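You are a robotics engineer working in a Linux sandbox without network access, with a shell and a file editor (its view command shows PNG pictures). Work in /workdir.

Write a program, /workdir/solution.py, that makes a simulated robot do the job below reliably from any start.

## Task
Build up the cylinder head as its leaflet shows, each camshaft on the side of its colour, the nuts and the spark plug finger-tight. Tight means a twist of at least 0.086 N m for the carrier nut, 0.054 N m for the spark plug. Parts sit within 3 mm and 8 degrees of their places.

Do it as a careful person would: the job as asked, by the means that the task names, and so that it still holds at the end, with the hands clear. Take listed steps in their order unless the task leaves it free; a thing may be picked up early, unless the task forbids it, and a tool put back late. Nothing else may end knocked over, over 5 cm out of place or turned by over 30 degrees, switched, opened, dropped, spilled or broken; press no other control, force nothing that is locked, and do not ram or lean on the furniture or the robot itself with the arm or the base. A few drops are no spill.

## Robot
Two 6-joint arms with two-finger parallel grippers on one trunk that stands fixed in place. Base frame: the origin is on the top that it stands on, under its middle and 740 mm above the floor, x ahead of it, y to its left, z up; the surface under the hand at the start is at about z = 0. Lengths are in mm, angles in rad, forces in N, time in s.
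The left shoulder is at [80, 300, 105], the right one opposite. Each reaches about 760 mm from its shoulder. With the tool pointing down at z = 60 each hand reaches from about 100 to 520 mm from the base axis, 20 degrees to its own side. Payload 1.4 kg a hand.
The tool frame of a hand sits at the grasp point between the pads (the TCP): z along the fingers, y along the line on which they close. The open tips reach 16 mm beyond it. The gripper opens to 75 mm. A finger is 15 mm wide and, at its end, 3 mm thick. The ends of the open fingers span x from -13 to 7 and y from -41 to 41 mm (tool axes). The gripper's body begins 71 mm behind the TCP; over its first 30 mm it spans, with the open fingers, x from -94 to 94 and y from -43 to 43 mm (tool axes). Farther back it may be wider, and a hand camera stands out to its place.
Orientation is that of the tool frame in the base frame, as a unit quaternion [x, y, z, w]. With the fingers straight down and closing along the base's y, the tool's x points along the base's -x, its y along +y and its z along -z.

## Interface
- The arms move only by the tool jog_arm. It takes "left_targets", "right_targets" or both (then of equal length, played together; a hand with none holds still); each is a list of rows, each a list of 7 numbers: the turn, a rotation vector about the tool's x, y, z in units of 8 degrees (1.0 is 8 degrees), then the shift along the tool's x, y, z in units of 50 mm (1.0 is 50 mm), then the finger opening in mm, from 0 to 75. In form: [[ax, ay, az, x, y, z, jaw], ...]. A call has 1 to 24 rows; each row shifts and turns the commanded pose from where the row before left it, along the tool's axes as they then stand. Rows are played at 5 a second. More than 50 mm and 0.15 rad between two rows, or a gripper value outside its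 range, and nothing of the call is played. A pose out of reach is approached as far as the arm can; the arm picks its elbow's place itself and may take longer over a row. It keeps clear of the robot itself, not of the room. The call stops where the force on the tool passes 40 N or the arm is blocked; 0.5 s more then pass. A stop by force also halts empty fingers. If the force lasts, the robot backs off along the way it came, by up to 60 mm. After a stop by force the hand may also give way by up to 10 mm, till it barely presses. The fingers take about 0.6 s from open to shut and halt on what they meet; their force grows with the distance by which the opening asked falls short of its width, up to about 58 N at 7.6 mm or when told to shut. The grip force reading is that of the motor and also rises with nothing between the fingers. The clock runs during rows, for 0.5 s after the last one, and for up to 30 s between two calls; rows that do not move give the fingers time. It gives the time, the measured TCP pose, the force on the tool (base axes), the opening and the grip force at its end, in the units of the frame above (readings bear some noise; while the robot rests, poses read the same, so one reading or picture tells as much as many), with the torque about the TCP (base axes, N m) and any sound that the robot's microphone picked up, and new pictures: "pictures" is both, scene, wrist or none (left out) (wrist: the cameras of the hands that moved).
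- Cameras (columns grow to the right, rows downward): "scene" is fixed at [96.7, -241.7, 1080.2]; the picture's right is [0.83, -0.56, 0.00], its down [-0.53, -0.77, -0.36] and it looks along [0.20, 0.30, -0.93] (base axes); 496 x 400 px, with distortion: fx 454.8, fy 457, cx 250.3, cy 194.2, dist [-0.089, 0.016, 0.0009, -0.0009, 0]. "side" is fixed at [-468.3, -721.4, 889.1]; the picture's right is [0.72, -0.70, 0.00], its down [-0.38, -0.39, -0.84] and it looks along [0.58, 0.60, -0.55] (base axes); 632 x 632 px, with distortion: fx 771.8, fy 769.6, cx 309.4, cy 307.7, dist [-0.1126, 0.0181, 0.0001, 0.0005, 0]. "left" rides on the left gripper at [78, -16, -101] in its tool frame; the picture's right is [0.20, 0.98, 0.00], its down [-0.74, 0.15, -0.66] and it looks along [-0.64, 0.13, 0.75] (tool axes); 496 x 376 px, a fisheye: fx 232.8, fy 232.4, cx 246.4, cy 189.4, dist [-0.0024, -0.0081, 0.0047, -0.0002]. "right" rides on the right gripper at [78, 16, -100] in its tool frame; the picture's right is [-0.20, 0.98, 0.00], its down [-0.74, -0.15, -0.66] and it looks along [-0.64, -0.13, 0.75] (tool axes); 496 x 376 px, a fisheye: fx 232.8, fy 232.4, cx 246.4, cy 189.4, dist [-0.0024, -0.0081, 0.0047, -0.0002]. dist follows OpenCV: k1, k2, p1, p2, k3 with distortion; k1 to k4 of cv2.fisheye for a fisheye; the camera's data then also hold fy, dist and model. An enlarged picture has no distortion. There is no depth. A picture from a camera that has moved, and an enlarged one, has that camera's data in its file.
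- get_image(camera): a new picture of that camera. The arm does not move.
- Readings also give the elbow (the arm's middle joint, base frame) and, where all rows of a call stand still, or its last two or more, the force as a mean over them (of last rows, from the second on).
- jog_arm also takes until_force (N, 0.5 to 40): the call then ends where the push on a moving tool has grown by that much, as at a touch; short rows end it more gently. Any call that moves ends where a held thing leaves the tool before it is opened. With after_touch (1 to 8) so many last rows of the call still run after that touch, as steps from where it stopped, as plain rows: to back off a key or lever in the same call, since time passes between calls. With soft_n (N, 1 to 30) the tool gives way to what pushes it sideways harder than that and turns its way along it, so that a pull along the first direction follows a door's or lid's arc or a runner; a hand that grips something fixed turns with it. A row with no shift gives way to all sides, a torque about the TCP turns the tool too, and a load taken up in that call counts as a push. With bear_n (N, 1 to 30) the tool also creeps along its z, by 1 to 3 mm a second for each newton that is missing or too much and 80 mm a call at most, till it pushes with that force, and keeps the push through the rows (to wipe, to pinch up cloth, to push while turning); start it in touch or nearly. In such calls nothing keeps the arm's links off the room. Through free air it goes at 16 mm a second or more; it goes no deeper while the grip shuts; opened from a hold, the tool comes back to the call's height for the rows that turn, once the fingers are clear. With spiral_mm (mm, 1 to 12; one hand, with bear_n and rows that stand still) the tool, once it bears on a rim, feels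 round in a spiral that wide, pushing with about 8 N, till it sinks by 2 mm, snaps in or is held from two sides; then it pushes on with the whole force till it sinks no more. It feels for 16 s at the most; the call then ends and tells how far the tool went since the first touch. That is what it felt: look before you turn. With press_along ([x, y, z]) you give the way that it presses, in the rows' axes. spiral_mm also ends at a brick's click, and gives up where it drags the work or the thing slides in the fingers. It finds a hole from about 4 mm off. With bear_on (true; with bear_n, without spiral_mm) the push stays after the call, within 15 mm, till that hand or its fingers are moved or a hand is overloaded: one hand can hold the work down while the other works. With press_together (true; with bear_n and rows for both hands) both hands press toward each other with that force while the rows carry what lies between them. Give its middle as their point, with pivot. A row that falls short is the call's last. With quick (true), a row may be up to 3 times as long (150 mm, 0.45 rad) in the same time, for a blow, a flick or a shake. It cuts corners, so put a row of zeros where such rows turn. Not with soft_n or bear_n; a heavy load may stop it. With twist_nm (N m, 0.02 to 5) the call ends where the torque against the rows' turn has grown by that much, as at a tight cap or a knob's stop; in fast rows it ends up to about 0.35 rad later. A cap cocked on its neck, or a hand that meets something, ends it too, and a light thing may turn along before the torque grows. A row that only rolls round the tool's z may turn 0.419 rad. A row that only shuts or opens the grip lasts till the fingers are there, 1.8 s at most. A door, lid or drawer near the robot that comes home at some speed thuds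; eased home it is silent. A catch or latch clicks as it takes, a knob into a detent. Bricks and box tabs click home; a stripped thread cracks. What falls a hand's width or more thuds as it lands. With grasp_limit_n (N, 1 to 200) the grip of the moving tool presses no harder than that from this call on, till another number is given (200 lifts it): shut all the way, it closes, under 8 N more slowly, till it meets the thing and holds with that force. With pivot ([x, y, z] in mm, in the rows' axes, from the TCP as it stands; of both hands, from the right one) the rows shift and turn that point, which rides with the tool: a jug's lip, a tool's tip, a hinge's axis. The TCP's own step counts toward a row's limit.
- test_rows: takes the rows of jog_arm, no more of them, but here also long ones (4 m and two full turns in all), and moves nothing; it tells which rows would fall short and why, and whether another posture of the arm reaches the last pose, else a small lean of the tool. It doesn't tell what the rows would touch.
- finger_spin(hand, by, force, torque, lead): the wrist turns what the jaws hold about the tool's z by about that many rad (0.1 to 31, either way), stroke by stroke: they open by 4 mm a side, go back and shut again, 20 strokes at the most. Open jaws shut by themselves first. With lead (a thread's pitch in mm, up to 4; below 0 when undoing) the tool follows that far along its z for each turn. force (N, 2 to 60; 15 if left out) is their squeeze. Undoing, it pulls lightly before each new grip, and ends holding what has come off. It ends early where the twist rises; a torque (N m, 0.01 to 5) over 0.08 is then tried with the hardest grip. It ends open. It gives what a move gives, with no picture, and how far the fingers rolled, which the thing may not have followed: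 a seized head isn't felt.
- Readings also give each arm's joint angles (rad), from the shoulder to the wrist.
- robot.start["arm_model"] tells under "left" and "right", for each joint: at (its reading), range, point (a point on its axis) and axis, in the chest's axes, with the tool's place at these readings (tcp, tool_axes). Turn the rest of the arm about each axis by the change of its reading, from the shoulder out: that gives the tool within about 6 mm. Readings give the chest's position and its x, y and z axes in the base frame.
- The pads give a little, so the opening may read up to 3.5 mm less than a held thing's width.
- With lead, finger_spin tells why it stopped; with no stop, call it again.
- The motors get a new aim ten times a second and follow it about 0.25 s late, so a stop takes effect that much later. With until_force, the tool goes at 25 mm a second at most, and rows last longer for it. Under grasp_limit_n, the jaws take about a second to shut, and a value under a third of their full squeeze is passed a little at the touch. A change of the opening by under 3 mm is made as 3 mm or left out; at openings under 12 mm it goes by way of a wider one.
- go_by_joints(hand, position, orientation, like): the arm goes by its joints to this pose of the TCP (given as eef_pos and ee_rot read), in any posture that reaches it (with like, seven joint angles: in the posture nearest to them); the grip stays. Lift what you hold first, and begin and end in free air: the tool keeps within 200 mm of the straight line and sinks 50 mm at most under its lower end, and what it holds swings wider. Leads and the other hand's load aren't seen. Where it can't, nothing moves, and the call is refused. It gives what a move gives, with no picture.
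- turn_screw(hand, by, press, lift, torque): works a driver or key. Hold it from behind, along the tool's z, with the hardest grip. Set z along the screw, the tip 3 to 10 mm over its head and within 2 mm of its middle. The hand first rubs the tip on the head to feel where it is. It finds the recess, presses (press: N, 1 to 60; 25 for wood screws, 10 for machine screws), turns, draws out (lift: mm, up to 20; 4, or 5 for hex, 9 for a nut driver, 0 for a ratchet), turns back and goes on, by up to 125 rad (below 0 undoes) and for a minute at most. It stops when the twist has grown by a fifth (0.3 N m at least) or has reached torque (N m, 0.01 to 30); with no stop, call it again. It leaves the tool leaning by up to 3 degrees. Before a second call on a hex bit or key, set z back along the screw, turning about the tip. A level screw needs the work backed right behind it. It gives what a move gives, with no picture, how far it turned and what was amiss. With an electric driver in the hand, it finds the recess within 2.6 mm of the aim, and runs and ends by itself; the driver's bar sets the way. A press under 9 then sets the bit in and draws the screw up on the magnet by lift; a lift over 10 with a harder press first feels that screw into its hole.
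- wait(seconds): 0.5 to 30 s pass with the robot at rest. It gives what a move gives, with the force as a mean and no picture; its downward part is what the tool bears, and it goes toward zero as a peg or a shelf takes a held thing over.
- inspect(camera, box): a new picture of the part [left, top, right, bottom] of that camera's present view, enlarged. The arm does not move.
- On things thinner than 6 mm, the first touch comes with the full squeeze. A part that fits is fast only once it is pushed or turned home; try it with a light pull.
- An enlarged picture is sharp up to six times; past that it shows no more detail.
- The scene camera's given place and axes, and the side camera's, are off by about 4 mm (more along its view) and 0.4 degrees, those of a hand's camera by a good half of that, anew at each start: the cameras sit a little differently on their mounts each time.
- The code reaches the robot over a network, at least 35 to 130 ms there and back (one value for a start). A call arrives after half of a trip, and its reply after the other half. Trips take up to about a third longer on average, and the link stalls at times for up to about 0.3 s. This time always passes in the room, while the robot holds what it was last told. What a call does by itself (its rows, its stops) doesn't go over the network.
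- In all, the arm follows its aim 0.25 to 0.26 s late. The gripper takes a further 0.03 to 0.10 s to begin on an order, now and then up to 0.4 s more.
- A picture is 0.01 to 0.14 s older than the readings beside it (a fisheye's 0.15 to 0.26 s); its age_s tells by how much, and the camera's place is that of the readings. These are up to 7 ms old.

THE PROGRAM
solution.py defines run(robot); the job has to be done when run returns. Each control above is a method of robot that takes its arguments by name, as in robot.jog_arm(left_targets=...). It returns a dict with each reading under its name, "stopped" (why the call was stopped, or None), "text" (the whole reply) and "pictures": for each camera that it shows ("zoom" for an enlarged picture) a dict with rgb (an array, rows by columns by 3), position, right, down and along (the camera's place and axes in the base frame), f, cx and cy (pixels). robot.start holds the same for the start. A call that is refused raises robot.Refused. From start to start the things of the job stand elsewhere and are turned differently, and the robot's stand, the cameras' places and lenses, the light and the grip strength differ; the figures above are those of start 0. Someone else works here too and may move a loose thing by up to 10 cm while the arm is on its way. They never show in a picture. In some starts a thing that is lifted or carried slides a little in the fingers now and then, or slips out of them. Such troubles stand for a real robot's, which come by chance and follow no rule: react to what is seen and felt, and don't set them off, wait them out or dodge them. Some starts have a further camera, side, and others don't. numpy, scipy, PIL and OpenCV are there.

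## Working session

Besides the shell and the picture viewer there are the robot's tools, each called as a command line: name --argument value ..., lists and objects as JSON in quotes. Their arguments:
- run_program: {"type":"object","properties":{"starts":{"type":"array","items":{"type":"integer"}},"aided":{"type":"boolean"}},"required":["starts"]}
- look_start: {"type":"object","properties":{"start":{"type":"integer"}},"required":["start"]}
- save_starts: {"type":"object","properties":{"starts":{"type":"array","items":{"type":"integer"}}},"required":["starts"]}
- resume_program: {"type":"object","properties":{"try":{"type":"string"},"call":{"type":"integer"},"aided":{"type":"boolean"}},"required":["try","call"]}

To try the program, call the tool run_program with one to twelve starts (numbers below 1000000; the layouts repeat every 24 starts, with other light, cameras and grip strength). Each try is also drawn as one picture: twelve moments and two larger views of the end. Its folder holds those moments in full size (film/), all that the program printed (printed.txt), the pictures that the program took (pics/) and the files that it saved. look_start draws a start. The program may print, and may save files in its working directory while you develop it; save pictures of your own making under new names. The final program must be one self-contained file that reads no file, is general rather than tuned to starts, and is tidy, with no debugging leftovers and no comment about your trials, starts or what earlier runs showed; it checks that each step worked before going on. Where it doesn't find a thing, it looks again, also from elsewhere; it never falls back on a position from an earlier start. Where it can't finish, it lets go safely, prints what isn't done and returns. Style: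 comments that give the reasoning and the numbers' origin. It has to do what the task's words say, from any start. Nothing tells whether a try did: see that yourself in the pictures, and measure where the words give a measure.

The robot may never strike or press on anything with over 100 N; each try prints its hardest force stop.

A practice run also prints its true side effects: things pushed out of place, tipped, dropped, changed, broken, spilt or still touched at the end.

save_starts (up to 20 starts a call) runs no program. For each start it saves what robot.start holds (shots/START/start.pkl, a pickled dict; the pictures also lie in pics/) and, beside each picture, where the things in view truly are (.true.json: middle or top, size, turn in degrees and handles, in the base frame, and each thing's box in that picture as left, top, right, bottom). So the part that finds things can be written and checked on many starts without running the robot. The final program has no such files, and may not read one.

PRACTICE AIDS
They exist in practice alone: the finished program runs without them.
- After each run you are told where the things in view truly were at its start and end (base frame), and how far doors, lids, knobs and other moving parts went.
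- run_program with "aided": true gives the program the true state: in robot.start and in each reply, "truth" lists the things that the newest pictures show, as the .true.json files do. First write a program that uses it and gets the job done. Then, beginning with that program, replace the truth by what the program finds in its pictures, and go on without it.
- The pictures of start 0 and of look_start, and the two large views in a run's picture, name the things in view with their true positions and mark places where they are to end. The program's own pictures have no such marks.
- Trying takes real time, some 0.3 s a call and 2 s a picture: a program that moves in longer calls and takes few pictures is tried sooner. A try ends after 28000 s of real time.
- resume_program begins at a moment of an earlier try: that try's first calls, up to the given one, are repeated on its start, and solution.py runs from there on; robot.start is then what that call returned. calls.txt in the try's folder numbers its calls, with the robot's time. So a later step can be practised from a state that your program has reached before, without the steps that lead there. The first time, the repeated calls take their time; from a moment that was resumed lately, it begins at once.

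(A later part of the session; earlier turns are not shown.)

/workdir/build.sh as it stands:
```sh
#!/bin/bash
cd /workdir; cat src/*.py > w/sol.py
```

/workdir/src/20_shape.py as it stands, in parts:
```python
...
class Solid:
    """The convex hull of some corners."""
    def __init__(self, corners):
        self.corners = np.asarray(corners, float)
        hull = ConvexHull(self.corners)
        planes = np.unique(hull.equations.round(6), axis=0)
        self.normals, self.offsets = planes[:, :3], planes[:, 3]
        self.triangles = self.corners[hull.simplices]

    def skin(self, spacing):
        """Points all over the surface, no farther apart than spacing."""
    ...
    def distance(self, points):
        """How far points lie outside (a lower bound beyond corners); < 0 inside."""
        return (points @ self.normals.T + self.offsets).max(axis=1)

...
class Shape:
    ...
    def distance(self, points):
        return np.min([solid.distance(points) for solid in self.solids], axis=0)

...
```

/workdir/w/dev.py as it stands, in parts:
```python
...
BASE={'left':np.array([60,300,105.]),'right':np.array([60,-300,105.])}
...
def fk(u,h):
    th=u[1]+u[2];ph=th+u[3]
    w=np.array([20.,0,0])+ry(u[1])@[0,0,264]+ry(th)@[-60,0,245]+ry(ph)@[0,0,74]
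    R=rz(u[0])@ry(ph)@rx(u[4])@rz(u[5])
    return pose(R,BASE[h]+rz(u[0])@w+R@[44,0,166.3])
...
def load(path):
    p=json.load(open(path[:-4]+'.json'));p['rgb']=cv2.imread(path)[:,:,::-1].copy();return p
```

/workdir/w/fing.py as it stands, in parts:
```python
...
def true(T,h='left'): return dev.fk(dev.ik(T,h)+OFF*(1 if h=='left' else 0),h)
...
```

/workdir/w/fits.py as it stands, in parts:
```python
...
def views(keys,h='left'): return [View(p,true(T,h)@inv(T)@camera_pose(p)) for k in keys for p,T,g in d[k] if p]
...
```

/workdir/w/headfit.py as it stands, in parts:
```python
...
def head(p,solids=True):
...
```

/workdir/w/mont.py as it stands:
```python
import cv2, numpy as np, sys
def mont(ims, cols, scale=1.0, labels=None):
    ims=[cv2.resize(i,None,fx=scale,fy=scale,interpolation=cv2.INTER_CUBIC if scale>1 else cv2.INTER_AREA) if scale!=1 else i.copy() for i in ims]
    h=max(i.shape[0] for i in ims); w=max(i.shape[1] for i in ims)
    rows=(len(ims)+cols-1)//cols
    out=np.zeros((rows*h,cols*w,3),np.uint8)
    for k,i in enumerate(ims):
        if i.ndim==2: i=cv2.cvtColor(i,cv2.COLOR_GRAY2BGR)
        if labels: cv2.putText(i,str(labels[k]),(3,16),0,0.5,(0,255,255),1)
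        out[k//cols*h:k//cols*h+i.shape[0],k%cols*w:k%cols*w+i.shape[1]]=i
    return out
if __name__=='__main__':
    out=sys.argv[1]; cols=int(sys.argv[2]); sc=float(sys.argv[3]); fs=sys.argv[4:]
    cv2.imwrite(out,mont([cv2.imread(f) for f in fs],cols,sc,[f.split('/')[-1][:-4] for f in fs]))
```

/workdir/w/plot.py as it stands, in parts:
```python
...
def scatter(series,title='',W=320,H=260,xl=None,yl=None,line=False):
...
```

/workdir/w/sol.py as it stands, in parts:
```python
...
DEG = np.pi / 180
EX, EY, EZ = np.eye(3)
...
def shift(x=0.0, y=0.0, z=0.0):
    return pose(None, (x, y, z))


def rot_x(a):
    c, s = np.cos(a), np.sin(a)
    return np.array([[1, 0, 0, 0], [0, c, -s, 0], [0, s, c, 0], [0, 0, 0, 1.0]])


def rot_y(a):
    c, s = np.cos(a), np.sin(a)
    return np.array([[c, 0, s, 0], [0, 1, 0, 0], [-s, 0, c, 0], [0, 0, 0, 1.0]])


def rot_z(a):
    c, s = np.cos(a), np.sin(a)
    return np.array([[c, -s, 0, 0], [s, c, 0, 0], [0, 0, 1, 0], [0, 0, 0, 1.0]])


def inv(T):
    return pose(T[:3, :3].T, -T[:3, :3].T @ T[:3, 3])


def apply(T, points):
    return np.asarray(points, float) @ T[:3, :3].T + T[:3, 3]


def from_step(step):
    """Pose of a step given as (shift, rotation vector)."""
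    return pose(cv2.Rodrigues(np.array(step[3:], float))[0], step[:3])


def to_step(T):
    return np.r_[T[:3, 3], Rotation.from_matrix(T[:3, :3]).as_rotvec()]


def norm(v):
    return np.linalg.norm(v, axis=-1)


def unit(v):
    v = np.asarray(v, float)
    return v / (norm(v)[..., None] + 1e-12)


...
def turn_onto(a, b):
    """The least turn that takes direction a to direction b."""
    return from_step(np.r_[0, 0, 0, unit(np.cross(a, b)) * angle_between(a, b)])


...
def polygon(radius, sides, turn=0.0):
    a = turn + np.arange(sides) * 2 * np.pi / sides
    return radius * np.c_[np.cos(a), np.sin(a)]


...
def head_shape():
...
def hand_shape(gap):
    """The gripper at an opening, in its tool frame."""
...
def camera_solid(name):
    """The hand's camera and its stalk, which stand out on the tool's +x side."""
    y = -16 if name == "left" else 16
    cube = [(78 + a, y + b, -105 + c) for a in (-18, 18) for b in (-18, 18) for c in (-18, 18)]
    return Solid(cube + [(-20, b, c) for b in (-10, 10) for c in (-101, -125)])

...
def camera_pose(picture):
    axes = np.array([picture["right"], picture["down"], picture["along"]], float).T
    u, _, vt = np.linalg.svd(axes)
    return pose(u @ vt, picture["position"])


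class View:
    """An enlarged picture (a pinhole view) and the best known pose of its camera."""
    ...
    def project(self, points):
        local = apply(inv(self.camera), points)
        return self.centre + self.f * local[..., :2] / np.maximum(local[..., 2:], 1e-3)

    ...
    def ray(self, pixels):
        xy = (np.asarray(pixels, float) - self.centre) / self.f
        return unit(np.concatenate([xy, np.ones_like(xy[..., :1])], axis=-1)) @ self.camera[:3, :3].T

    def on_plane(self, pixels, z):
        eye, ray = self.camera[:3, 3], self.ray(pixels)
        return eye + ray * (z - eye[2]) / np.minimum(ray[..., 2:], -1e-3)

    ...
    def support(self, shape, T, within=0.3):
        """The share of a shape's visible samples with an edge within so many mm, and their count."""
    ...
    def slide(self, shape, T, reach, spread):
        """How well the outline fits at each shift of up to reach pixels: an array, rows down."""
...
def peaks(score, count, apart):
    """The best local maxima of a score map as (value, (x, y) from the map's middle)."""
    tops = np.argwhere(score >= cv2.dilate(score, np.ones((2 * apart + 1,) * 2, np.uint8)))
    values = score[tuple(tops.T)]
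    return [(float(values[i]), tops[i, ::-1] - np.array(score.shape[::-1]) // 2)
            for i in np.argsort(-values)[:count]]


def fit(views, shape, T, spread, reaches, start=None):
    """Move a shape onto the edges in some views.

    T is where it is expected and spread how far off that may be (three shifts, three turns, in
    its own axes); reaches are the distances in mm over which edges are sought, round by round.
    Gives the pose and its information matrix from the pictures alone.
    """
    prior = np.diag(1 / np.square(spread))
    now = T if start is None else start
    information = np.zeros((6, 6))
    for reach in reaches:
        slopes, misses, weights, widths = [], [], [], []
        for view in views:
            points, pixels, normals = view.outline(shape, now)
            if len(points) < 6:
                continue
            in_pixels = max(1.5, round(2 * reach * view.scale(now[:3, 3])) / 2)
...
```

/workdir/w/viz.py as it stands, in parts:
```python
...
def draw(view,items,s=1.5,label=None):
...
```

```bash
cd /workdir; cat > src/40_arm.py <<'E'


# ---------------------------------------------------------------------------
# The arms. Joints, in this order: base, shoulder, elbow, wrist pitch, wrist
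# side, roll. Link lengths and ranges are those of robot.start["arm_model"].
# ---------------------------------------------------------------------------
JOINT_LOW = np.array([-2.58, -1.535, 0.40, -1.535, -1.535, -2.059])
JOINT_HIGH = np.array([2.58, 2.059, 3.054, 1.535, 1.535, 2.059])
SHOULDER_OUT, UPPER_ARM, WRIST_LINK = 20.0, 264.0, 74.0
FOREARM, FOREARM_BEND = math.hypot(60, 245), math.atan2(60, 245)
TCP_FROM_WRIST = np.array([44.0, 0.0, 166.3])
# A joint rests short of its command by its friction: half widths of that dead band (rad).
DEAD_BAND = np.array([8.5, 25, 22, 23, 19, 15]) * 1e-3
JOINT_MARGIN = 0.05                               # leaves room for the command to lead the joint
STEP_NOISE = 2.0e-3                               # how exactly a joint can be stepped (rad)
BACKLASH = np.array([4.6, 1.0, 1.0, 0.8, 1.9, 1.5]) * 1e-3      # the link trails its motor
SHOULDER_FLEX = 7.5e-3                            # further sag with the upper arm level (rad)


class Trouble(Exception):
    """A step did not work as planned."""


def link_frames(q, base):
    """The frame after each joint, and last the tool's."""
    frames = [shift(*base) @ rot_z(q[0])]
    for step in (shift(SHOULDER_OUT) @ rot_y(q[1]), shift(z=UPPER_ARM) @ rot_y(q[2]),
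                 shift(-60, 0, 245) @ rot_y(q[3]), shift(z=WRIST_LINK) @ rot_x(q[4]), rot_z(q[5]),
                 shift(*TCP_FROM_WRIST)):
        frames.append(frames[-1] @ step)
    return frames


def forward(q, base):
    return link_frames(q, base)[-1]


def inverse(T, base):
    """The joints for a tool pose, elbow up, or None where the arm is too short."""
    x, y, z = T[:3, 3] - T[:3, :3] @ TCP_FROM_WRIST - base
    turn = math.atan2(y, x)
    local = rot_z(-turn)[:3, :3] @ T[:3, :3]
    pitch = math.atan2(local[0, 2], local[2, 2]) % (2 * math.pi)
    out = math.hypot(x, y) - SHOULDER_OUT - WRIST_LINK * math.sin(pitch)
    up = z - WRIST_LINK * math.cos(pitch)
    c = (out * out + up * up - UPPER_ARM ** 2 - FOREARM ** 2) / (2 * UPPER_ARM * FOREARM)
    if abs(c) > 1:
        return None
    bend = math.acos(c)
    shoulder = math.atan2(out, up) - math.atan2(FOREARM * math.sin(bend), UPPER_ARM + FOREARM * c)
    elbow = bend + FOREARM_BEND
    return np.array([turn, shoulder, elbow, pitch - shoulder - elbow,
                     -math.asin(np.clip(local[1, 2], -1, 1)), math.atan2(local[1, 0], local[1, 1])])


def jacobian(q, base, point):
    """Shift of a point of the tool, and the tool's turn, for each joint (base axes)."""
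    frames = link_frames(q, base)
    axes = [F[:3, k] for F, k in zip(frames, (2, 1, 1, 1, 0, 2))]
    return np.array([np.r_[np.cross(a, point - F[:3, 3]), a] for F, a in zip(frames, axes)]).T


def tool_down(point, yaw=0.0, lean=0.0):
    """A tool pose: the fingers point down and lean toward the direction yaw, away from the camera."""
    return shift(*point) @ rot_z(yaw) @ rot_y(np.pi - lean)


class Arm:
    """One arm: what it was told, what it reads, and where its hand truly is."""

    def __init__(self, robot, name):
        self.robot, self.name = robot, name
        start = robot.start
        self.base = np.r_[start["arm_model"][name]["point"][0][:2], start["chest position"][2]].round()
        self.offsets = np.zeros(6)                # true joint angles less the read ones
        self.centre, self.width = np.zeros(6), DEAD_BAND.copy()     # command less reading, at rest
        self.trail = np.zeros(6)                  # the way each motor last turned
        self.q = self._joints_of(start)
        self.read(start)
        self.command = None                       # as joints; unknown till the first move
        self.jaw = self.gap
        self.given_mount = inv(forward(self.q, self.base)) @ camera_pose(start["pictures"][name])
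        self.mount = self.given_mount             # the camera in the tool frame
        self.held = None                          # (shape, its pose in the tool frame)

    def _joints_of(self, reply):
        read = np.array(reply[self.name + "_joint angles"])
        side = -1 if self.name == "left" else 1
        T = forward([side * read[0], read[1], read[3], read[4], side * (read[5] - np.pi / 2), side * read[6]],
                    self.base)
        T[:3, 3] = reply[self.name + "_eef_pos"]  # which is read more finely than the angles
        return inverse(T, self.base)

    def read(self, reply):
        q = self._joints_of(reply)
        self.trail = np.where(np.abs(q - self.q) > 2e-3, np.sign(q - self.q), self.trail)
        self.q = q
        self.gap = reply[self.name + "_finger_gap"]
        self.reply = reply

    # -- where the hand truly is -------------------------------------------------------------
    def link_angles(self, q, trail=0.0):
        """The joints as the links stand, but for the offsets that are found at each start."""
        return q - BACKLASH * trail + np.array([0, SHOULDER_FLEX * math.sin(q[1]), 0, 0, 0, 0])

    def pose_at(self, q, trail=0.0):
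        return forward(self.link_angles(q, trail) + self.offsets, self.base)

    @property
    def pose(self):
        return self.pose_at(self.q, self.trail)

    def joints_for(self, T, margin=JOINT_MARGIN):
        """The readings at which the tool truly has this pose, or None if it is out of reach."""
        q = inverse(T, self.base)
        if q is None:
            return None
        q = 2 * q - self.link_angles(q) - self.offsets
        return q if (q > JOINT_LOW + margin).all() and (q < JOINT_HIGH - margin).all() else None

    def azimuth(self, point):
        return math.atan2(point[1] - self.base[1], point[0] - self.base[0])

    # -- commands ----------------------------------------------------------------------------
    def anchor(self):
        """Make the command known again, as it is not after a stop. The hand must be in free air."""
        q = np.clip(self.q + self.centre, JOINT_LOW + 0.02, JOINT_HIGH - 0.02)
        T = forward(q, self.base)
        self.read(self.robot.go_by_joints(hand=self.name, position=T[:3, 3].tolist(),
                                          orientation=Rotation.from_matrix(T[:3, :3]).as_quat().tolist()))
        self.command = q

    def play(self, commands, jaws=None):
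        """Play joint commands, a row each; one that is too long for a row is split."""
        if self.command is None:
            self.anchor()
        rows = []
        for q, jaw in zip(commands, jaws or [self.jaw] * len(commands)):
            q = np.clip(q, JOINT_LOW + 0.004, JOINT_HIGH - 0.004)
            here = forward(self.command, self.base)
            whole = to_step(inv(here) @ forward(q, self.base))
            n = int(max(norm(whole[:3]) / 45, norm(whole[3:]) / 0.14)) + 1
            for k in range(1, n + 1):
                there = forward(self.command + (q - self.command) * k / n, self.base)
                step = to_step(inv(here) @ there)
                rows.append([*(step[3:] / (8 * DEG)).tolist(), *(step[:3] / 50).tolist(), float(jaw)])
                here = there
            self.command, self.jaw = q, jaw
        for k in range(0, len(rows), 24):
            self.read(self.robot.jog_arm(**{self.name + "_targets": rows[k:k + 24]}))
            if self.reply["stopped"]:
                self.command = None
                raise Trouble(f"the {self.name} arm was stopped: {self.reply['stopped']}")

    def leading(self, path):
        """Commands that lead each joint along a path by its dead band."""
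        commands, way, before = [], np.zeros(6), self.q
        for q in path:
            moves = np.abs(q - before) > 1e-3
            way = np.where(moves, np.sign(q - before), way)
            before = np.where(moves, q, before)
            commands.append(q + self.centre + way * self.width)
        return commands, way

    def follow(self, path, free=True):
        """Move through joint readings, a row each. In free air the dead bands are learnt."""
        before = self.q
        commands, way = self.leading(path)
        self.play(commands + commands[-1:])
        if free:
            surprise = self.command - self.q - self.centre - way * self.width
            moved = np.abs(self.q - before) > 1.5e-3
            # A joint that stuck needs a little more than it was given.
            surprise = np.where(moved, np.clip(surprise, -0.03, 0.03), way * 2e-3) * (way != 0)
            self.centre += np.where(moved, 0.5, 0.8) * surprise
            self.width = np.clip(self.width + 0.2 * way * surprise, 0.6 * DEAD_BAND, 1.6 * DEAD_BAND)

    def line(self, goal, step=12.0, start=None):
        """Joint readings along a straight line to a true pose, easing out; None if out of reach."""
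        start = self.pose if start is None else start
        whole = to_step(inv(start) @ goal)
        n = int(max(norm(whole[:3]) / step, norm(whole[3:]) / (step / 150))) + 1
        shares = [k / n for k in range(1, n)] + ([1 - 0.3 / n] if n > 1 else []) + [1]
        path = [self.joints_for(start @ from_step(whole * share), 0.02) for share in shares]
        return None if any(q is None for q in path) else path

    def move(self, goal, step=12.0, free=True):
        path = self.line(goal, step)
        if path is None:
            raise Trouble(f"the {self.name} arm cannot reach along a line")
        self.follow(path, free)

    def error(self, goal, point):
        """What a point of the tool (tool frame) and the tool's turn lack of a pose, in base axes."""
        now = self.pose
        return np.r_[apply(goal, point) - apply(now, point), to_step(goal @ inv(now))[3:]]

    def correction(self, goal, point, limits):
        """The joint step that best makes up an error.

        Each joint that is moved lands a little off, so only those are moved that are worth it:
        in the end just the wrist, whose levers are short.
        """
        lack = self.error(goal, point) / limits
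        slopes = jacobian(self.q + self.offsets, self.base, apply(self.pose, point)) / limits[:, None]
        best = np.inf, None
        for count in range(1, 7):
            for joints in map(list, itertools.combinations(range(6), count)):
                step = np.zeros(6)
                step[joints] = np.linalg.lstsq(slopes[:, joints], lack, rcond=None)[0]
                cost = norm(lack - slopes @ step) ** 2 + ((STEP_NOISE * slopes[:, joints]) ** 2).sum()
                if cost < best[0] and (np.abs(self.q + step - (JOINT_LOW + JOINT_HIGH) / 2)
                                       < (JOINT_HIGH - JOINT_LOW) / 2 - 0.02).all():
                    best = cost, step
        if best[1] is None:
            raise Trouble(f"the {self.name} arm is at a joint's limit")
        step = best[1]
        # A motor that turns back first takes up its backlash.
        return step + np.where(step != 0, BACKLASH * (np.sign(step) - self.trail), 0)

    def settle(self, goal, point, sideways, height, tilt=1.0 * DEG, turn=1.5 * DEG, tries=8):
        """Bring a point of the tool to where a pose has it. Tells whether that came within the limits."""
        limits = np.array([sideways, sideways, height, tilt, tilt, turn])
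        for _ in range(tries):
            lack = self.error(goal, point) / limits
            if max(norm(lack[:2]), abs(lack[2]), norm(lack[3:5]), abs(lack[5])) <= 1:
                return True
            self.follow([self.q + self.correction(goal, point, limits)])
        return False

    def relax(self):
        """Command the middle of every dead band, so that the arm bears on nothing."""
        self.play([self.q + self.centre])

    def grip(self, opening):
        if self.command is None:
            self.anchor()
        self.play([self.command] * 2, [opening] * 2)

    # -- the camera --------------------------------------------------------------------------
    def look(self, point, radius):
        """An enlarged view of a ball round a point, or None if the camera does not see it."""
        picture = enlarge(self.robot, self.name, self.pose @ self.mount, point, radius)
        if picture is None:
            return None
        tool = self.pose
        view = View(picture, tool @ self.mount, [(hand_shape(round(self.gap)), tool)])
        view.tool, view.links = tool, self.link_angles(self.q, self.trail)
        return view
E
cat >> src/30_view.py <<'E'


def raw_pixels(lens, local):
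    """Where points in a camera's frame lie in its plain, distorted picture."""
    off_axis, k = norm(local[..., :2])[..., None] + 1e-9, lens["dist"]
    if lens["model"] == "fisheye":
        a = np.arctan2(off_axis, local[..., 2:])
        radius = a * (1 + k[0] * a ** 2 + k[1] * a ** 4 + k[2] * a ** 6 + k[3] * a ** 8)
    else:
        a = np.minimum(off_axis / np.maximum(local[..., 2:], 1e-3), 1.2)
        radius = a * (1 + k[0] * a ** 2 + k[1] * a ** 4)
    return local[..., :2] / off_axis * radius * (lens["f"], lens["fy"]) + (lens["cx"], lens["cy"])


def enlarge(robot, name, camera, point, radius):
    """An enlarged picture of a ball round a point, or None if little of it is in view."""
    lens = robot.start["pictures"][name]
    local = apply(inv(camera), point)
    across = turn_onto(EZ, unit(local))[:3, :2]
    rim = raw_pixels(lens, local + polygon(radius, 16) @ across.T)
    size = lens["rgb"].shape[1::-1]
    low, high = np.clip(rim.min(axis=0), 0, size), np.clip(rim.max(axis=0) + 1, 0, size)
    if local[2] <= 0 or (high - low < np.maximum(0.4 * np.ptp(rim, axis=0), 12)).any():
        return None
    return robot.inspect(camera=name, box=[int(v) for v in (*low, *high)])["pictures"]["zoom"]
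E
python3 - <<'E'
s=open('/workdir/src/30_view.py').read()
a=s.index('def fit(');b=s.index('def raw_pixels')
s=s[:a]+'''def doubt(T, spread, frame=None):
    """Covariance of a pose in its own axes, from three shifts and three turns in another frame's."""
    if frame is None:
        frame = pose(None, T[:3, 3])
    rel = inv(T) @ frame
    carry = np.zeros((6, 6))
    carry[:3, :3] = carry[3:, 3:] = rel[:3, :3]
    carry[:3, 3:] = np.cross(rel[:3, 3], rel[:3, :3].T).T
    return carry @ np.diag(np.square(spread)) @ carry.T


def fit(views, shape, T, covariance, reaches, start=None):
    """Move a shape onto the edges in some views.

    T is where it is expected and covariance how far off that may be; reaches are the distances
    in mm over which edges are sought, round by round. Gives the pose and its information matrix
    from the pictures alone.
    """
    prior = np.linalg.inv(covariance)
'''+s[s.index('    now = T if start is None else start'):b]+'''def search(view, shape, guesses, reach, covariance, anchor=(0, 0, 0), level=True, keep=4, fine=True):
    """Find a shape within reach (mm) of one of some poses: (support, pose, information), best first.

    The outline is slid over the picture and the best few places are fitted. With level the
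    shape slides at its height, else square to the line of sight. anchor is its middle.
    """
    found, eye = [], view.camera[:3, 3]
    for T in guesses:
        middle = apply(T, anchor)
        scale = view.scale(middle)
        spread = int(np.clip(round(0.6 * scale), 1, 4))
        for value, offset in peaks(view.slide(shape, T, int(reach * scale) + 1, spread), keep, 2 * spread + 1):
            pixel = view.project(middle) + offset
            moved = view.on_plane(pixel, middle[2]) if level else eye + view.ray(pixel) * norm(middle - eye)
            found.append((value, shift(*(moved - middle)) @ T, max(1.0, 2.5 / scale)))
    results = []
    for _, T, wide in sorted(found, key=lambda f: -f[0])[:keep]:
        reaches = wide * np.array([2, 1.5, 1, 0.6, 0.4, 0.3] if fine else [1.5, 1, 0.6])
        T, information = fit([view], shape, T, covariance(T), reaches)
        results.append((view.support(shape, T)[0], T, information))
    return sorted(results, key=lambda r: -r[0])


'''+s[b:]
open('/workdir/src/30_view.py','w').write(s)
E
cat > w/dbg.py <<'E'
"""development wrapper: records calls, draws overlays"""
import sys,pickle,time,os
sys.path.insert(0,'/workdir/w')
import numpy as np,cv2,sol,viz
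np.set_printoptions(precision=2,suppress=True,linewidth=170)
N=[0]
def show(view,items,label='',s=1.3):
    N[0]+=1;os.makedirs('dbg',exist_ok=True);cv2.imwrite(f'dbg/{N[0]:03d}_{label.split()[0] if label else ""}.jpg',viz.draw(view,items,s,f'{N[0]} {label}'),[1,90])
class Rec:
    def __init__(s,robot): s.r=robot;s.start=robot.start;s.Refused=robot.Refused;s.n=0;s.f=open('rec.pkl','wb');pickle.dump(robot.start,s.f)
    def __getattr__(s,name):
        def call(**k):
            s.n+=1
            try: r=getattr(s.r,name)(**k)
            except s.r.Refused as e: pickle.dump((name,k,str(e)),s.f);s.f.flush();raise
            pickle.dump((name,k,r),s.f);s.f.flush();return r
        return call
def calls(run):
    f=open(f'{run}/rec.pkl','rb');out=[pickle.load(f)]
    try:
        while 1: out.append(pickle.load(f))
    except EOFError: return out
E
./build.sh; cd w; python3 -c "
from sol import *
import dev
q=np.array([.3,.5,1.2,1.1,.2,.7]);b=dev.BASE['left']
print(np.abs(forward(q,b)-dev.fk(q,'left')).max(),inverse(forward(q,b),b))
J=jacobian(q,b,forward(q,b)[:3,3]);print(J[:3,3],(forward(q+[0,0,0,1e-5,0,0],b)-forward(q,b))[:3,3]/1e-5)
"
```

```text
5.684341886080802e-14 [0.3 0.5 1.2 1.1 0.2 0.7]
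[-229.16  -70.89  -49.56] [-229.16  -70.89  -49.56]
```

```bash
cd /workdir; cat > src/45_space.py <<'E'


# ---------------------------------------------------------------------------
# Keeping clear of things, and ways through the free space.
# ---------------------------------------------------------------------------
class Thing:
    """A shape at a pose."""

    def __init__(self, shape, T):
        self.shape, self.pose = shape, T


class Space:
    """What a hand has to keep clear of: things as clouds of points, big plain ones as solids."""
    ENOUGH = 20.0                                 # clearances are not worked out beyond this

    def __init__(self, things, blocks):
        self.cloud = np.vstack([apply(t.pose, t.shape.skin) for t in things])
        self.blocks = blocks

    def near(self, point, radius=330.0):
        part = Space.__new__(Space)
        part.cloud, part.blocks = self.cloud[norm(self.cloud - point) < radius], self.blocks
        return part

    def clearance(self, solids, T):
        """The least distance from solids, given in the frame T, to anything but the table."""
        corners = np.vstack([solid.corners for solid in solids])
        world = apply(T, corners)
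        least = min([self.ENOUGH] + [block.distance(world).min() for block in self.blocks])
        points = self.cloud[self.cloud[:, 2] > world[:, 2].min() - least]
        points = apply(inv(T), points)
        points = points[((points > corners.min(axis=0) - least) & (points < corners.max(axis=0) + least)).all(axis=1)]
        for solid in solids:
            close = points[((points > solid.low - least) & (points < solid.high + least)).all(axis=1)]
            if len(close):
                least = min(least, solid.distance(close).min())
        return least


def hand_solids(arm, gap):
    return hand_shape(round(gap)).solids + [camera_solid(arm.name)]


def lowest(solids, T):
    return min(apply(T, solid.corners)[:, 2].min() for solid in solids)


def moving_solids(arm):
    """The hand and what it holds, in the tool frame."""
    solids = hand_solids(arm, max(arm.gap, arm.jaw))
    if arm.held:
        shape, T = arm.held
        solids = solids + [Solid(apply(T, shape.corners))]
    return solids


def lifted(arm, T, rise):
    """Joints for a pose raised by so much, with the tool leaning outward as far as the reach demands."""
    T = shift(z=rise) @ T
    place = shift(*T[:3, 3]) @ rot_z(arm.azimuth(T[:3, 3]))
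    for lean in np.arange(0, 70, 4) * DEG:
        q = arm.joints_for(place @ rot_y(-lean) @ inv(place) @ T)
        if q is not None:
            return q
    return None


def joint_line(arm, a, b, step):
    """Rows from one set of joints to another, so that the tool goes at most step mm in each."""
    marks = [forward(a + (b - a) * k / 4, arm.base) for k in range(5)]
    steps = np.array([to_step(inv(A) @ B) for A, B in zip(marks, marks[1:])])
    n = int(4 * max(norm(steps[:, :3]).max() / step, norm(steps[:, 3:]).max() / (step / 280))) + 1
    return [a + (b - a) * k / n for k in range(1, n + 1)]


def route(arm, goal, space):
    """Rows of joints to goal: up, across and down, no higher than it takes to pass over everything."""
    solids = moving_solids(arm)

    def room(q):
        T = arm.pose_at(q)
        return min(space.clearance(solids, T), lowest(solids, T))

    ends = [(q, arm.pose_at(q)) for q in (arm.q, goal)]
    # The arm trails a quick move by up to a centimetre; near its ends it goes slowly.
    needs = [min(8.0, room(q) - 1.0) for q, _ in ends]
    for height in (0, 45, 75, 110, 150, 190, 230):
        tops = [q if lowest(solids, T) >= height else lifted(arm, T, height - lowest(solids, T)) for q, T in ends]
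        if any(q is None for q in tops):
            continue
        legs = ((arm.q, tops[0], needs[0]), (tops[0], tops[1], 14.0), (tops[1], goal, needs[1]))
        if all(room(q) >= need for a, b, need in legs for q in joint_line(arm, a, b, 16.0)):
            rows = []
            for (a, b, _), step in zip(legs, (24.0, 36.0, 20.0)):
                if np.abs(b - a).max() > 1e-4:
                    leg = joint_line(arm, a, b, step)
                    last = leg[-2] if len(leg) > 1 else a
                    rows += leg[:-1] + [0.3 * last + 0.7 * b, b]
            return rows or [goal]
    raise Trouble(f"the {arm.name} arm has no clear way")
E
python3 - <<'E'
s=open('/workdir/src/20_shape.py').read()
s=s.replace("        self.triangles = self.corners[hull.simplices]\n","        self.triangles = self.corners[hull.simplices]\n        self.low, self.high = self.corners.min(axis=0), self.corners.max(axis=0)\n")
open('/workdir/src/20_shape.py','w').write(s)
E
cat > src/50_calibrate.py <<'E'


# ---------------------------------------------------------------------------
# Calibration. The hand and its camera lie some degrees off the readings, as
# if each joint's zero were off; views of the head tell by how much.
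# ---------------------------------------------------------------------------
OFFSET_SPREAD = np.array([8, 10, 10, 20, 40, 60]) * 1e-3
HEAD_MIDDLE = (0, 0, 75)


def find_mount(arm):
    """Place the camera in the tool frame by how it sees its own open fingers."""
    view = arm.look(apply(arm.pose, (0, 0, 2)), 58)
    view.screens = []
    found = search(view, hand_shape(round(arm.gap)), [view.tool], 6,
                   lambda T: doubt(T, [3, 3, 3, 1e-4, 1e-4, 1e-4]), (0, 0, 10), level=False)
    support, T, _ = found[0]
    if support > 0.6:
        arm.mount = inv(T) @ view.tool @ arm.mount
    return support > 0.6


def solve_offsets(arm, sightings, head, head_spread):
    """Fit an arm's offsets to (link angles, head in the tool frame) pairs; gives the head's pose too."""
    # A single view is good to about 0.4 mm and 0.1 degree, the joints' play included.
    noise = np.array([0.4, 0.4, 0.4, 0.002, 0.002, 0.002])

    def placed(x):
        return head @ shift(x[6], x[7]) @ rot_z(x[8])

    def misses(x):
        return np.concatenate([to_step(inv(forward(links + x[:6], arm.base)) @ placed(x) @ inv(seen)) / noise
                               for links, seen in sightings] + [x / spread])

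    spread = np.r_[OFFSET_SPREAD, head_spread]
    x = least_squares(misses, np.r_[arm.offsets, 0, 0, 0], x_scale=spread, loss="soft_l1", f_scale=2.0).x
    arm.offsets = x[:6]
    return placed(x)
E
./build.sh
cat > w/ex.py <<'E'
"""experiment helpers"""
from dbg import *
from sol import *
HEAD=head_shape()
def bench(head):
    B=lambda pts:Solid(apply(head,pts))
    return [B([(x,y,z) for y in(-235,215) for x,z in((198,0),(353,270),(360,0))]),B([(x,y,z) for y in(-900,-370) for x,z in((198,0),(353,270),(360,0))]),
      B([(x,y,z) for x in(-160,130) for y in(-900,-312) for z in(0,55)]),B([(x,y,z) for x in(-60,60) for y in(-640,-480) for z in(0,170)])]
class X:
    def __init__(s,robot,start):
        s.r=Rec(robot);s.L=Arm(s.r,'left');s.R=Arm(s.r,'right');s.head=pickle.load(open('/workdir/w/heads.pkl','rb'))[start];s.head=shift(*s.head[:2,3]);s.h0=s.head;s.things=[];s.sight=[]
    def space(s,without=()): return Space([Thing(HEAD,s.head)]+[t for t in s.things if t not in without],bench(s.head))
    def go(s,A,T,without=()):
        q=A.joints_for(T);assert q is not None,('unreach',T[:3,3]);A.follow(route(A,q,s.space(without)))
    def see_head(s,A,first=False,point=HEAD_MIDDLE,rad=105,label='head'):
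        v=A.look(apply(s.head,point),rad)
        if A.held: v.screens.append((A.held[0],v.tool@A.held[1]))
        v.screens+=[(t.shape,t.pose) for t in s.things if norm(t.pose[:2,3]-s.head[:2,3])<90]
        if first:
            gs=[v.tool@rot_z(a*DEG)@inv(v.tool)@s.head for a in(-6,-3,0,3,6)]
            su,T,I=search(v,HEAD,gs,22,lambda T:doubt(T,[8,8,8,.05,.05,.05]),HEAD_MIDDLE,False,6)[0]
        else: su,T,I=search(v,HEAD,[s.head],5,lambda T:doubt(T,[3,3,3,.01,.01,.01]),HEAD_MIDDLE,False,2)[0]
        show(v,[(HEAD,T)],f'{label} {su:.2f}');return v,su,T
    def calibrate(s,A):
        az=A.azimuth(s.head[:3,3]);c=s.head[:3,3]
        for i,(yaw,lean,back,z) in enumerate(((0,.15,60,165),(1.0,.15,50,165),(-1.0,.15,50,165),(0,.6,130,130))):
            p=c-back*np.array([np.cos(az),np.sin(az),0])+[0,0,z];T=tool_down(p,az+yaw,lean)
            q=lifted(A,T,0);A.follow(route(A,q,s.space()))
            if i==0: print('mount',find_mount(A),to_step(A.mount@inv(A.given_mount))[:3])
            v,su,T=s.see_head(A,i<2)
            if su>.6: s.sight.append((v.links,inv(v.tool)@T));e=to_step(inv(s.head)@T);s.head=solve_offsets(A,s.sight,s.h0,[6,6,.01])
            print('cal',round(su,2),e[:3],e[3:]/DEG,A.offsets*1e3,s.head[:2,3])
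E
cat > solution.py <<'E'
import sys; sys.path.insert(0,'/workdir/w')
from ex import *
def run(robot):
    x=X(robot,9);A=x.L;x.calibrate(A);print(A.centre*1e3,A.width*1e3)
    # what the command inside the dead band does to the true pose
    T=tool_down(x.head[:3,3]+[-20,0,150],-.6,.2);x.go(A,T);A.relax()
    def rep(l):
        v,su,H=x.see_head(A);q=inverse(x.head@inv(H)@v.tool,A.base);print(l,'true-read',(q-A.q-A.offsets)*1e3,'lag',(A.command-A.q)*1e3,A.trail)
    rep('relaxed')
    for s in(1,-1): A.play([A.q+A.centre+s*.6*A.width]*2);rep(s)
    for s in(1,-1): A.follow([A.q+s*.02]);rep(f'moved{s}');A.relax();rep('relaxed')
    rng=np.random.default_rng(0);n0=x.r.n;log=[]
    f=A.follow
    def fol(path,free=True):
        q=A.q;f(path,free);log.append((q,path[-1],A.q,A.command))
    A.follow=fol
    for k in range(14):
        G=tool_down(x.head[:3,3]+[rng.uniform(-40,40),rng.uniform(-40,40),150],rng.uniform(-1,0),.25);x.go(A,shift(z=20)@G);A.move(G);e0=A.error(G,(0,0,25));n=x.r.n
        ok=A.settle(G,(0,0,25),.3,.8);e=A.error(G,(0,0,25));print(ok,x.r.n-n,e0[:3],e[:3],e[3:]/DEG)
    pickle.dump(log,open('log.pkl','wb'));print(A.centre*1e3,A.width*1e3)
E
```

```text
(no output)
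```

run_program --starts '[9]'

```text
start 9: the program ran to its end; ended at 153 s after 132 calls; force stops 0; side effects: none; picture: runs/010_start9/film.png
truly, at the start (base frame, mm): blue inlet camshaft middle [452.0, 285.0, 34.0], turned -90.0 degrees; red exhaust camshaft middle [368.0, 285.0, 34.0], turned -90.0 degrees; bucket tappet middle [313.0, 243.0, 11.0], turned -104.0 degrees; bucket tappet middle [536.0, 183.0, 11.0], turned 98.0 degrees; bucket tappet middle [128.0, 242.0, 11.0], turned 97.0 degrees; bucket tappet middle [515.0, 336.0, 11.0], turned 86.0 degrees; dowel pin middle [236.0, 129.0, 12.0], turned -93.0 degrees; cam carrier middle [318.0, -116.0, 9.0], turned 133.0 degrees; dowel pin middle [515.0, 24.0, 12.0], turned 154.0 degrees; cam carrier middle [267.0, 226.0, 9.0], turned 176.0 degrees; carrier nut middle [269.0, -24.0, 6.0], turned 0.0 degrees; carrier nut middle [522.0, -8.0, 6.0], turned 1.0 degrees; carrier nut middle [157.0, 78.0, 6.0], turned 109.0 degrees; carrier nut middle [547.0, -192.0, 6.0], turned 139.0 degrees; spark plug middle [426.0, -123.0, 48.0], turned -101.0 degrees; large golden gear middle [377.0, -285.0, 19.0], turned -90.0 degrees
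truly, at the end (base frame, mm): blue inlet camshaft middle [452.0, 285.0, 34.0], turned -90.0 degrees; red exhaust camshaft middle [368.0, 285.0, 34.0], turned -90.0 degrees; bucket tappet middle [313.0, 243.0, 11.0], turned -104.0 degrees; bucket tappet middle [536.0, 183.0, 11.0], turned 98.0 degrees; bucket tappet middle [128.0, 242.0, 11.0], turned 97.0 degrees; bucket tappet middle [515.0, 336.0, 11.0], turned 86.0 degrees; dowel pin middle [236.0, 129.0, 12.0], turned -93.0 degrees; cam carrier middle [318.0, -116.0, 9.0], turned 133.0 degrees; dowel pin middle [515.0, 24.0, 12.0], turned 154.0 degrees; cam carrier middle [267.0, 226.0, 9.0], turned 176.0 degrees; carrier nut middle [269.0, -24.0, 6.0], turned 0.0 degrees; carrier nut middle [522.0, -8.0, 6.0], turned 1.0 degrees; carrier nut middle [157.0, 78.0, 6.0], turned 109.0 degrees; carrier nut middle [547.0, -192.0, 6.0], turned 139.0 degrees; spark plug middle [426.0, -123.0, 48.0], turned -101.0 degrees; large golden gear middle [377.0, -285.0, 19.0], turned -90.0 degrees
mount True [-1.37  0.1   1.47]
cal 0.92 [ 2.49 -6.11 -0.47] [-0.34  0.45 -3.54] [ -0.18  -2.14   1.31  -1.29 -18.14 -58.12] [368.4   80.11]
cal 0.91 [-1.57 -0.38 -0.54] [-0.1   0.26  0.06] [ -4.73  -2.5    0.87  -1.04 -21.44 -70.14] [367.66  79.28]
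cal 0.92 [ 0.17 -0.37  0.61] [ 0.01 -0.17 -0.33] [ -4.71  -2.33   1.33  -0.94 -20.8  -71.94] [367.45  79.16]
cal 0.9 [ 1.78 -1.6   3.02] [-0.59 -0.28  0.29] [ -3.91  -7.46   8.    -1.1  -20.54 -68.19] [366.43  80.08]
[-0.7   4.33 -0.97 -1.63 -0.81 -0.81] [ 6.84 18.63 17.36 19.55 19.66 15.79]
relaxed true-read [ 1.38  1.77  0.98 -1.3  -1.34  0.84] lag [-1.55  4.06  0.76 -4.11 -1.16  2.5 ] [-1.  1. -1.  1. -1. -1.]
1 true-read [-1.38  2.11  0.53 -1.86 -3.62 -2.9 ] lag [ 1.29 15.65  6.   11.77  9.85  7.23] [ 1.  1. -1.  1.  1.  1.]
-1 true-read [ 1.1   2.37  2.85 -0.18  0.54  0.46] lag [-1.01 -6.16  2.05 -9.88 -6.29 -2.84] [-1.  1. -1. -1. -1. -1.]
moved1 true-read [-2.21 -0.4   1.61 -5.78 -5.46 -4.23] lag [ 7.46 14.53 20.64 13.4  20.77 13.62] [1. 1. 1. 1. 1. 1.]
relaxed true-read [-2.12  0.03  4.49 -4.36 -2.56 -0.98] lag [ 0.53 -0.93  1.07 -5.93  2.26  0.59] [ 1.  1. -1.  1.  1.  1.]
moved-1 true-read [ 3.9   3.11  5.88 -1.95  4.31  2.54] lag [-14.22 -28.76 -22.43 -19.65 -19.8  -16.46] [-1. -1. -1. -1. -1. -1.]
relaxed true-read [-0.51  0.62  3.47 -2.88 -2.91 -0.19] lag [-7.4  -3.89 -3.45  1.56 -3.63 -2.84] [ 1. -1. -1. -1.  1. -1.]
False 8 [-0.05 -0.93  4.59] [0.39 0.1  1.2 ] [ 0.06 -0.53  1.25]
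True 3 [ 0.9   1.31 -0.33] [-0.2   0.2  -0.05] [-0.53  0.28  0.61]
True 5 [-0.79 -0.96  1.72] [-0.07  0.18 -0.03] [-0.54  0.22 -0.27]
False 8 [1.12 0.46 2.74] [ 0.25  0.12 -0.34] [-0.49  0.46  0.51]
True 3 [-0.31 -0.64  1.18] [0.09 0.26 0.65] [-0.14  0.18 -0.66]
True 1 [ 0.23 -0.44 -1.54] [ 0.12 -0.13  0.05] [ 0.04 -0.07 -0.46]
True 7 [-0.97 -0.72 -0.08] [-0.24 -0.12  0.6 ] [ 0.69 -0.45 -0.55]
True 4 [ 0.73 -0.16  0.16] [-0.13  0.09  0.45] [-0.13 -0.19  0.91]
True 7 [4.14 0.77 1.69] [-0.21 -0.11 -0.37] [-0.62  0.46 -0.73]
False 8 [-1.94 -0.53  0.81] [ 0.08 -0.37 -0.52] [ 0.4 -0.5 -2. ]
False 8 [-1.04 -2.92  0.45] [-0.66  0.01 -1.14] [-0.01  0.07 -0.58]
False 8 [2.71 0.71 2.13] [-0.16  0.02 -0.32] [-0.63  0.36 -1.61]
True 1 [0.42 1.15 1.34] [0.05 0.05 0.51] [-0.46  0.02  0.48]
False 8 [-0.68  1.15 -0.98] [ 0.44 -0.45  0.58] [-0.73 -0.16 -0.23]
[ 0.18 -6.08 13.55 -1.45  1.52 -1.27] [ 7.05 26.02 17.44 18.72 18.95 14.9 ]
```

```bash
cd /workdir; cat > solution.py <<'E'
import sys; sys.path.insert(0,'/workdir/w')
from ex import *
def run(robot):
    x=X(robot,9);A=x.L;x.calibrate(A)
    T=tool_down(x.head[:3,3]+[-30,10,155],-.6,.2);x.go(A,T);q0=A.q.copy();log=[]
    amp=np.array([.5,1,1,1,1,1])
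    for c in [-50,*range(-40,51,6),*range(44,-51,-6),-20,0,15,0,-15,0,30,0,-30,0]:
        A.play([q0+amp*c/1000]*2);v,su,H=x.see_head(A);q=inverse(x.head@inv(H)@v.tool,A.base);log.append((A.command-q0,A.q-q0,q-A.offsets-q0,su))
    pickle.dump(log,open('log.pkl','wb'))
E
cat w/plot.py
```

```text
import numpy as np,cv2
def scatter(series,title='',W=320,H=260,xl=None,yl=None,line=False):
    im=np.full((H,W,3),255,np.uint8);cols=[(200,0,0),(0,0,200),(0,150,0),(0,150,200),(150,0,150),(0,0,0)]
    X=np.concatenate([s[0] for s in series]);Y=np.concatenate([s[1] for s in series])
    xl=xl or (X.min(),X.max()+1e-9);yl=yl or (Y.min(),Y.max()+1e-9)
    f=lambda x,y:(int(10+(x-xl[0])/(xl[1]-xl[0])*(W-20)),int(H-20-(y-yl[0])/(yl[1]-yl[0])*(H-45)))
    cv2.line(im,f(xl[0],0),f(xl[1],0),(200,200,200));cv2.line(im,f(0,yl[0]),f(0,yl[1]),(200,200,200))
    for k,s in enumerate(series):
        p=[f(x,y) for x,y in zip(*s)]
        for i,q in enumerate(p):
            cv2.circle(im,q,2,cols[k%6],-1)
            if line and i: cv2.line(im,p[i-1],q,cols[k%6])
    cv2.putText(im,f'{title} y[{yl[0]:.3g},{yl[1]:.3g}]',(3,13),0,.42,(0,0,0));cv2.putText(im,f'x[{xl[0]:.3g},{xl[1]:.3g}]',(3,H-4),0,.42,(0,0,0));cv2.rectangle(im,(0,0),(W-1,H-1),(0,0,0));return im
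```

run_program --starts '[9]'

```text
start 9: the program ran to its end; ended at 73 s after 97 calls; force stops 0; side effects: none; picture: runs/011_start9/film.png
truly, at the start (base frame, mm): blue inlet camshaft middle [452.0, 285.0, 34.0], turned -90.0 degrees; red exhaust camshaft middle [368.0, 285.0, 34.0], turned -90.0 degrees; bucket tappet middle [313.0, 243.0, 11.0], turned -104.0 degrees; bucket tappet middle [536.0, 183.0, 11.0], turned 98.0 degrees; bucket tappet middle [128.0, 242.0, 11.0], turned 97.0 degrees; bucket tappet middle [515.0, 336.0, 11.0], turned 86.0 degrees; dowel pin middle [236.0, 129.0, 12.0], turned -93.0 degrees; cam carrier middle [318.0, -116.0, 9.0], turned 133.0 degrees; dowel pin middle [515.0, 24.0, 12.0], turned 154.0 degrees; cam carrier middle [267.0, 226.0, 9.0], turned 176.0 degrees; carrier nut middle [269.0, -24.0, 6.0], turned 0.0 degrees; carrier nut middle [522.0, -8.0, 6.0], turned 1.0 degrees; carrier nut middle [157.0, 78.0, 6.0], turned 109.0 degrees; carrier nut middle [547.0, -192.0, 6.0], turned 139.0 degrees; spark plug middle [426.0, -123.0, 48.0], turned -101.0 degrees; large golden gear middle [377.0, -285.0, 19.0], turned -90.0 degrees
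truly, at the end (base frame, mm): blue inlet camshaft middle [452.0, 285.0, 34.0], turned -90.0 degrees; red exhaust camshaft middle [368.0, 285.0, 34.0], turned -90.0 degrees; bucket tappet middle [313.0, 243.0, 11.0], turned -104.0 degrees; bucket tappet middle [536.0, 183.0, 11.0], turned 98.0 degrees; bucket tappet middle [128.0, 242.0, 11.0], turned 97.0 degrees; bucket tappet middle [515.0, 336.0, 11.0], turned 86.0 degrees; dowel pin middle [236.0, 129.0, 12.0], turned -93.0 degrees; cam carrier middle [318.0, -116.0, 9.0], turned 133.0 degrees; dowel pin middle [515.0, 24.0, 12.0], turned 154.0 degrees; cam carrier middle [267.0, 226.0, 9.0], turned 176.0 degrees; carrier nut middle [269.0, -24.0, 6.0], turned 0.0 degrees; carrier nut middle [522.0, -8.0, 6.0], turned 1.0 degrees; carrier nut middle [157.0, 78.0, 6.0], turned 109.0 degrees; carrier nut middle [547.0, -192.0, 6.0], turned 139.0 degrees; spark plug middle [426.0, -123.0, 48.0], turned -101.0 degrees; large golden gear middle [377.0, -285.0, 19.0], turned -90.0 degrees
mount True [-1.37  0.11  1.47]
cal 0.92 [ 2.51 -6.38 -0.37] [-0.42  0.44 -3.56] [ -0.26  -2.02   1.38  -0.62 -19.16 -58.33] [368.39  80.3 ]
cal 0.91 [-1.17 -0.11 -0.46] [-0.09  0.08  0.12] [ -4.01  -2.56   1.12   0.61 -21.27 -67.75] [367.36  79.8 ]
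cal 0.93 [-0.09 -0.63  0.39] [ 0.04 -0.07 -0.46] [ -3.88  -2.82   1.93   0.13 -20.99 -69.73] [367.26  79.64]
cal 0.91 [ 1.58 -1.65  2.48] [-0.43 -0.24  0.22] [ -3.77  -6.74   7.09   0.09 -21.08 -67.89] [366.44  80.2 ]
```

```bash
cd /workdir/w; cat > t.py <<'E'
import pickle,numpy as np,cv2
from plot import scatter
from mont import mont
L=pickle.load(open('../runs/011_start9/log.pkl','rb'));c,r,t=[np.array([l[i] for l in L])*1e3 for i in range(3)]
ims=[scatter([(c[:,j],r[:,j]),(c[:,j],t[:,j])],f'j{j} read(blue),true(red) vs cmd',520,420,line=True) for j in range(6)]+[scatter([(c[:,j]-r[:,j],t[:,j]-r[:,j])],f'j{j} true-read vs lag',520,420,line=True) for j in range(6)]
cv2.imwrite('m.png',mont(ims,3))
E
python3 t.py
```

```text
(no output)
```

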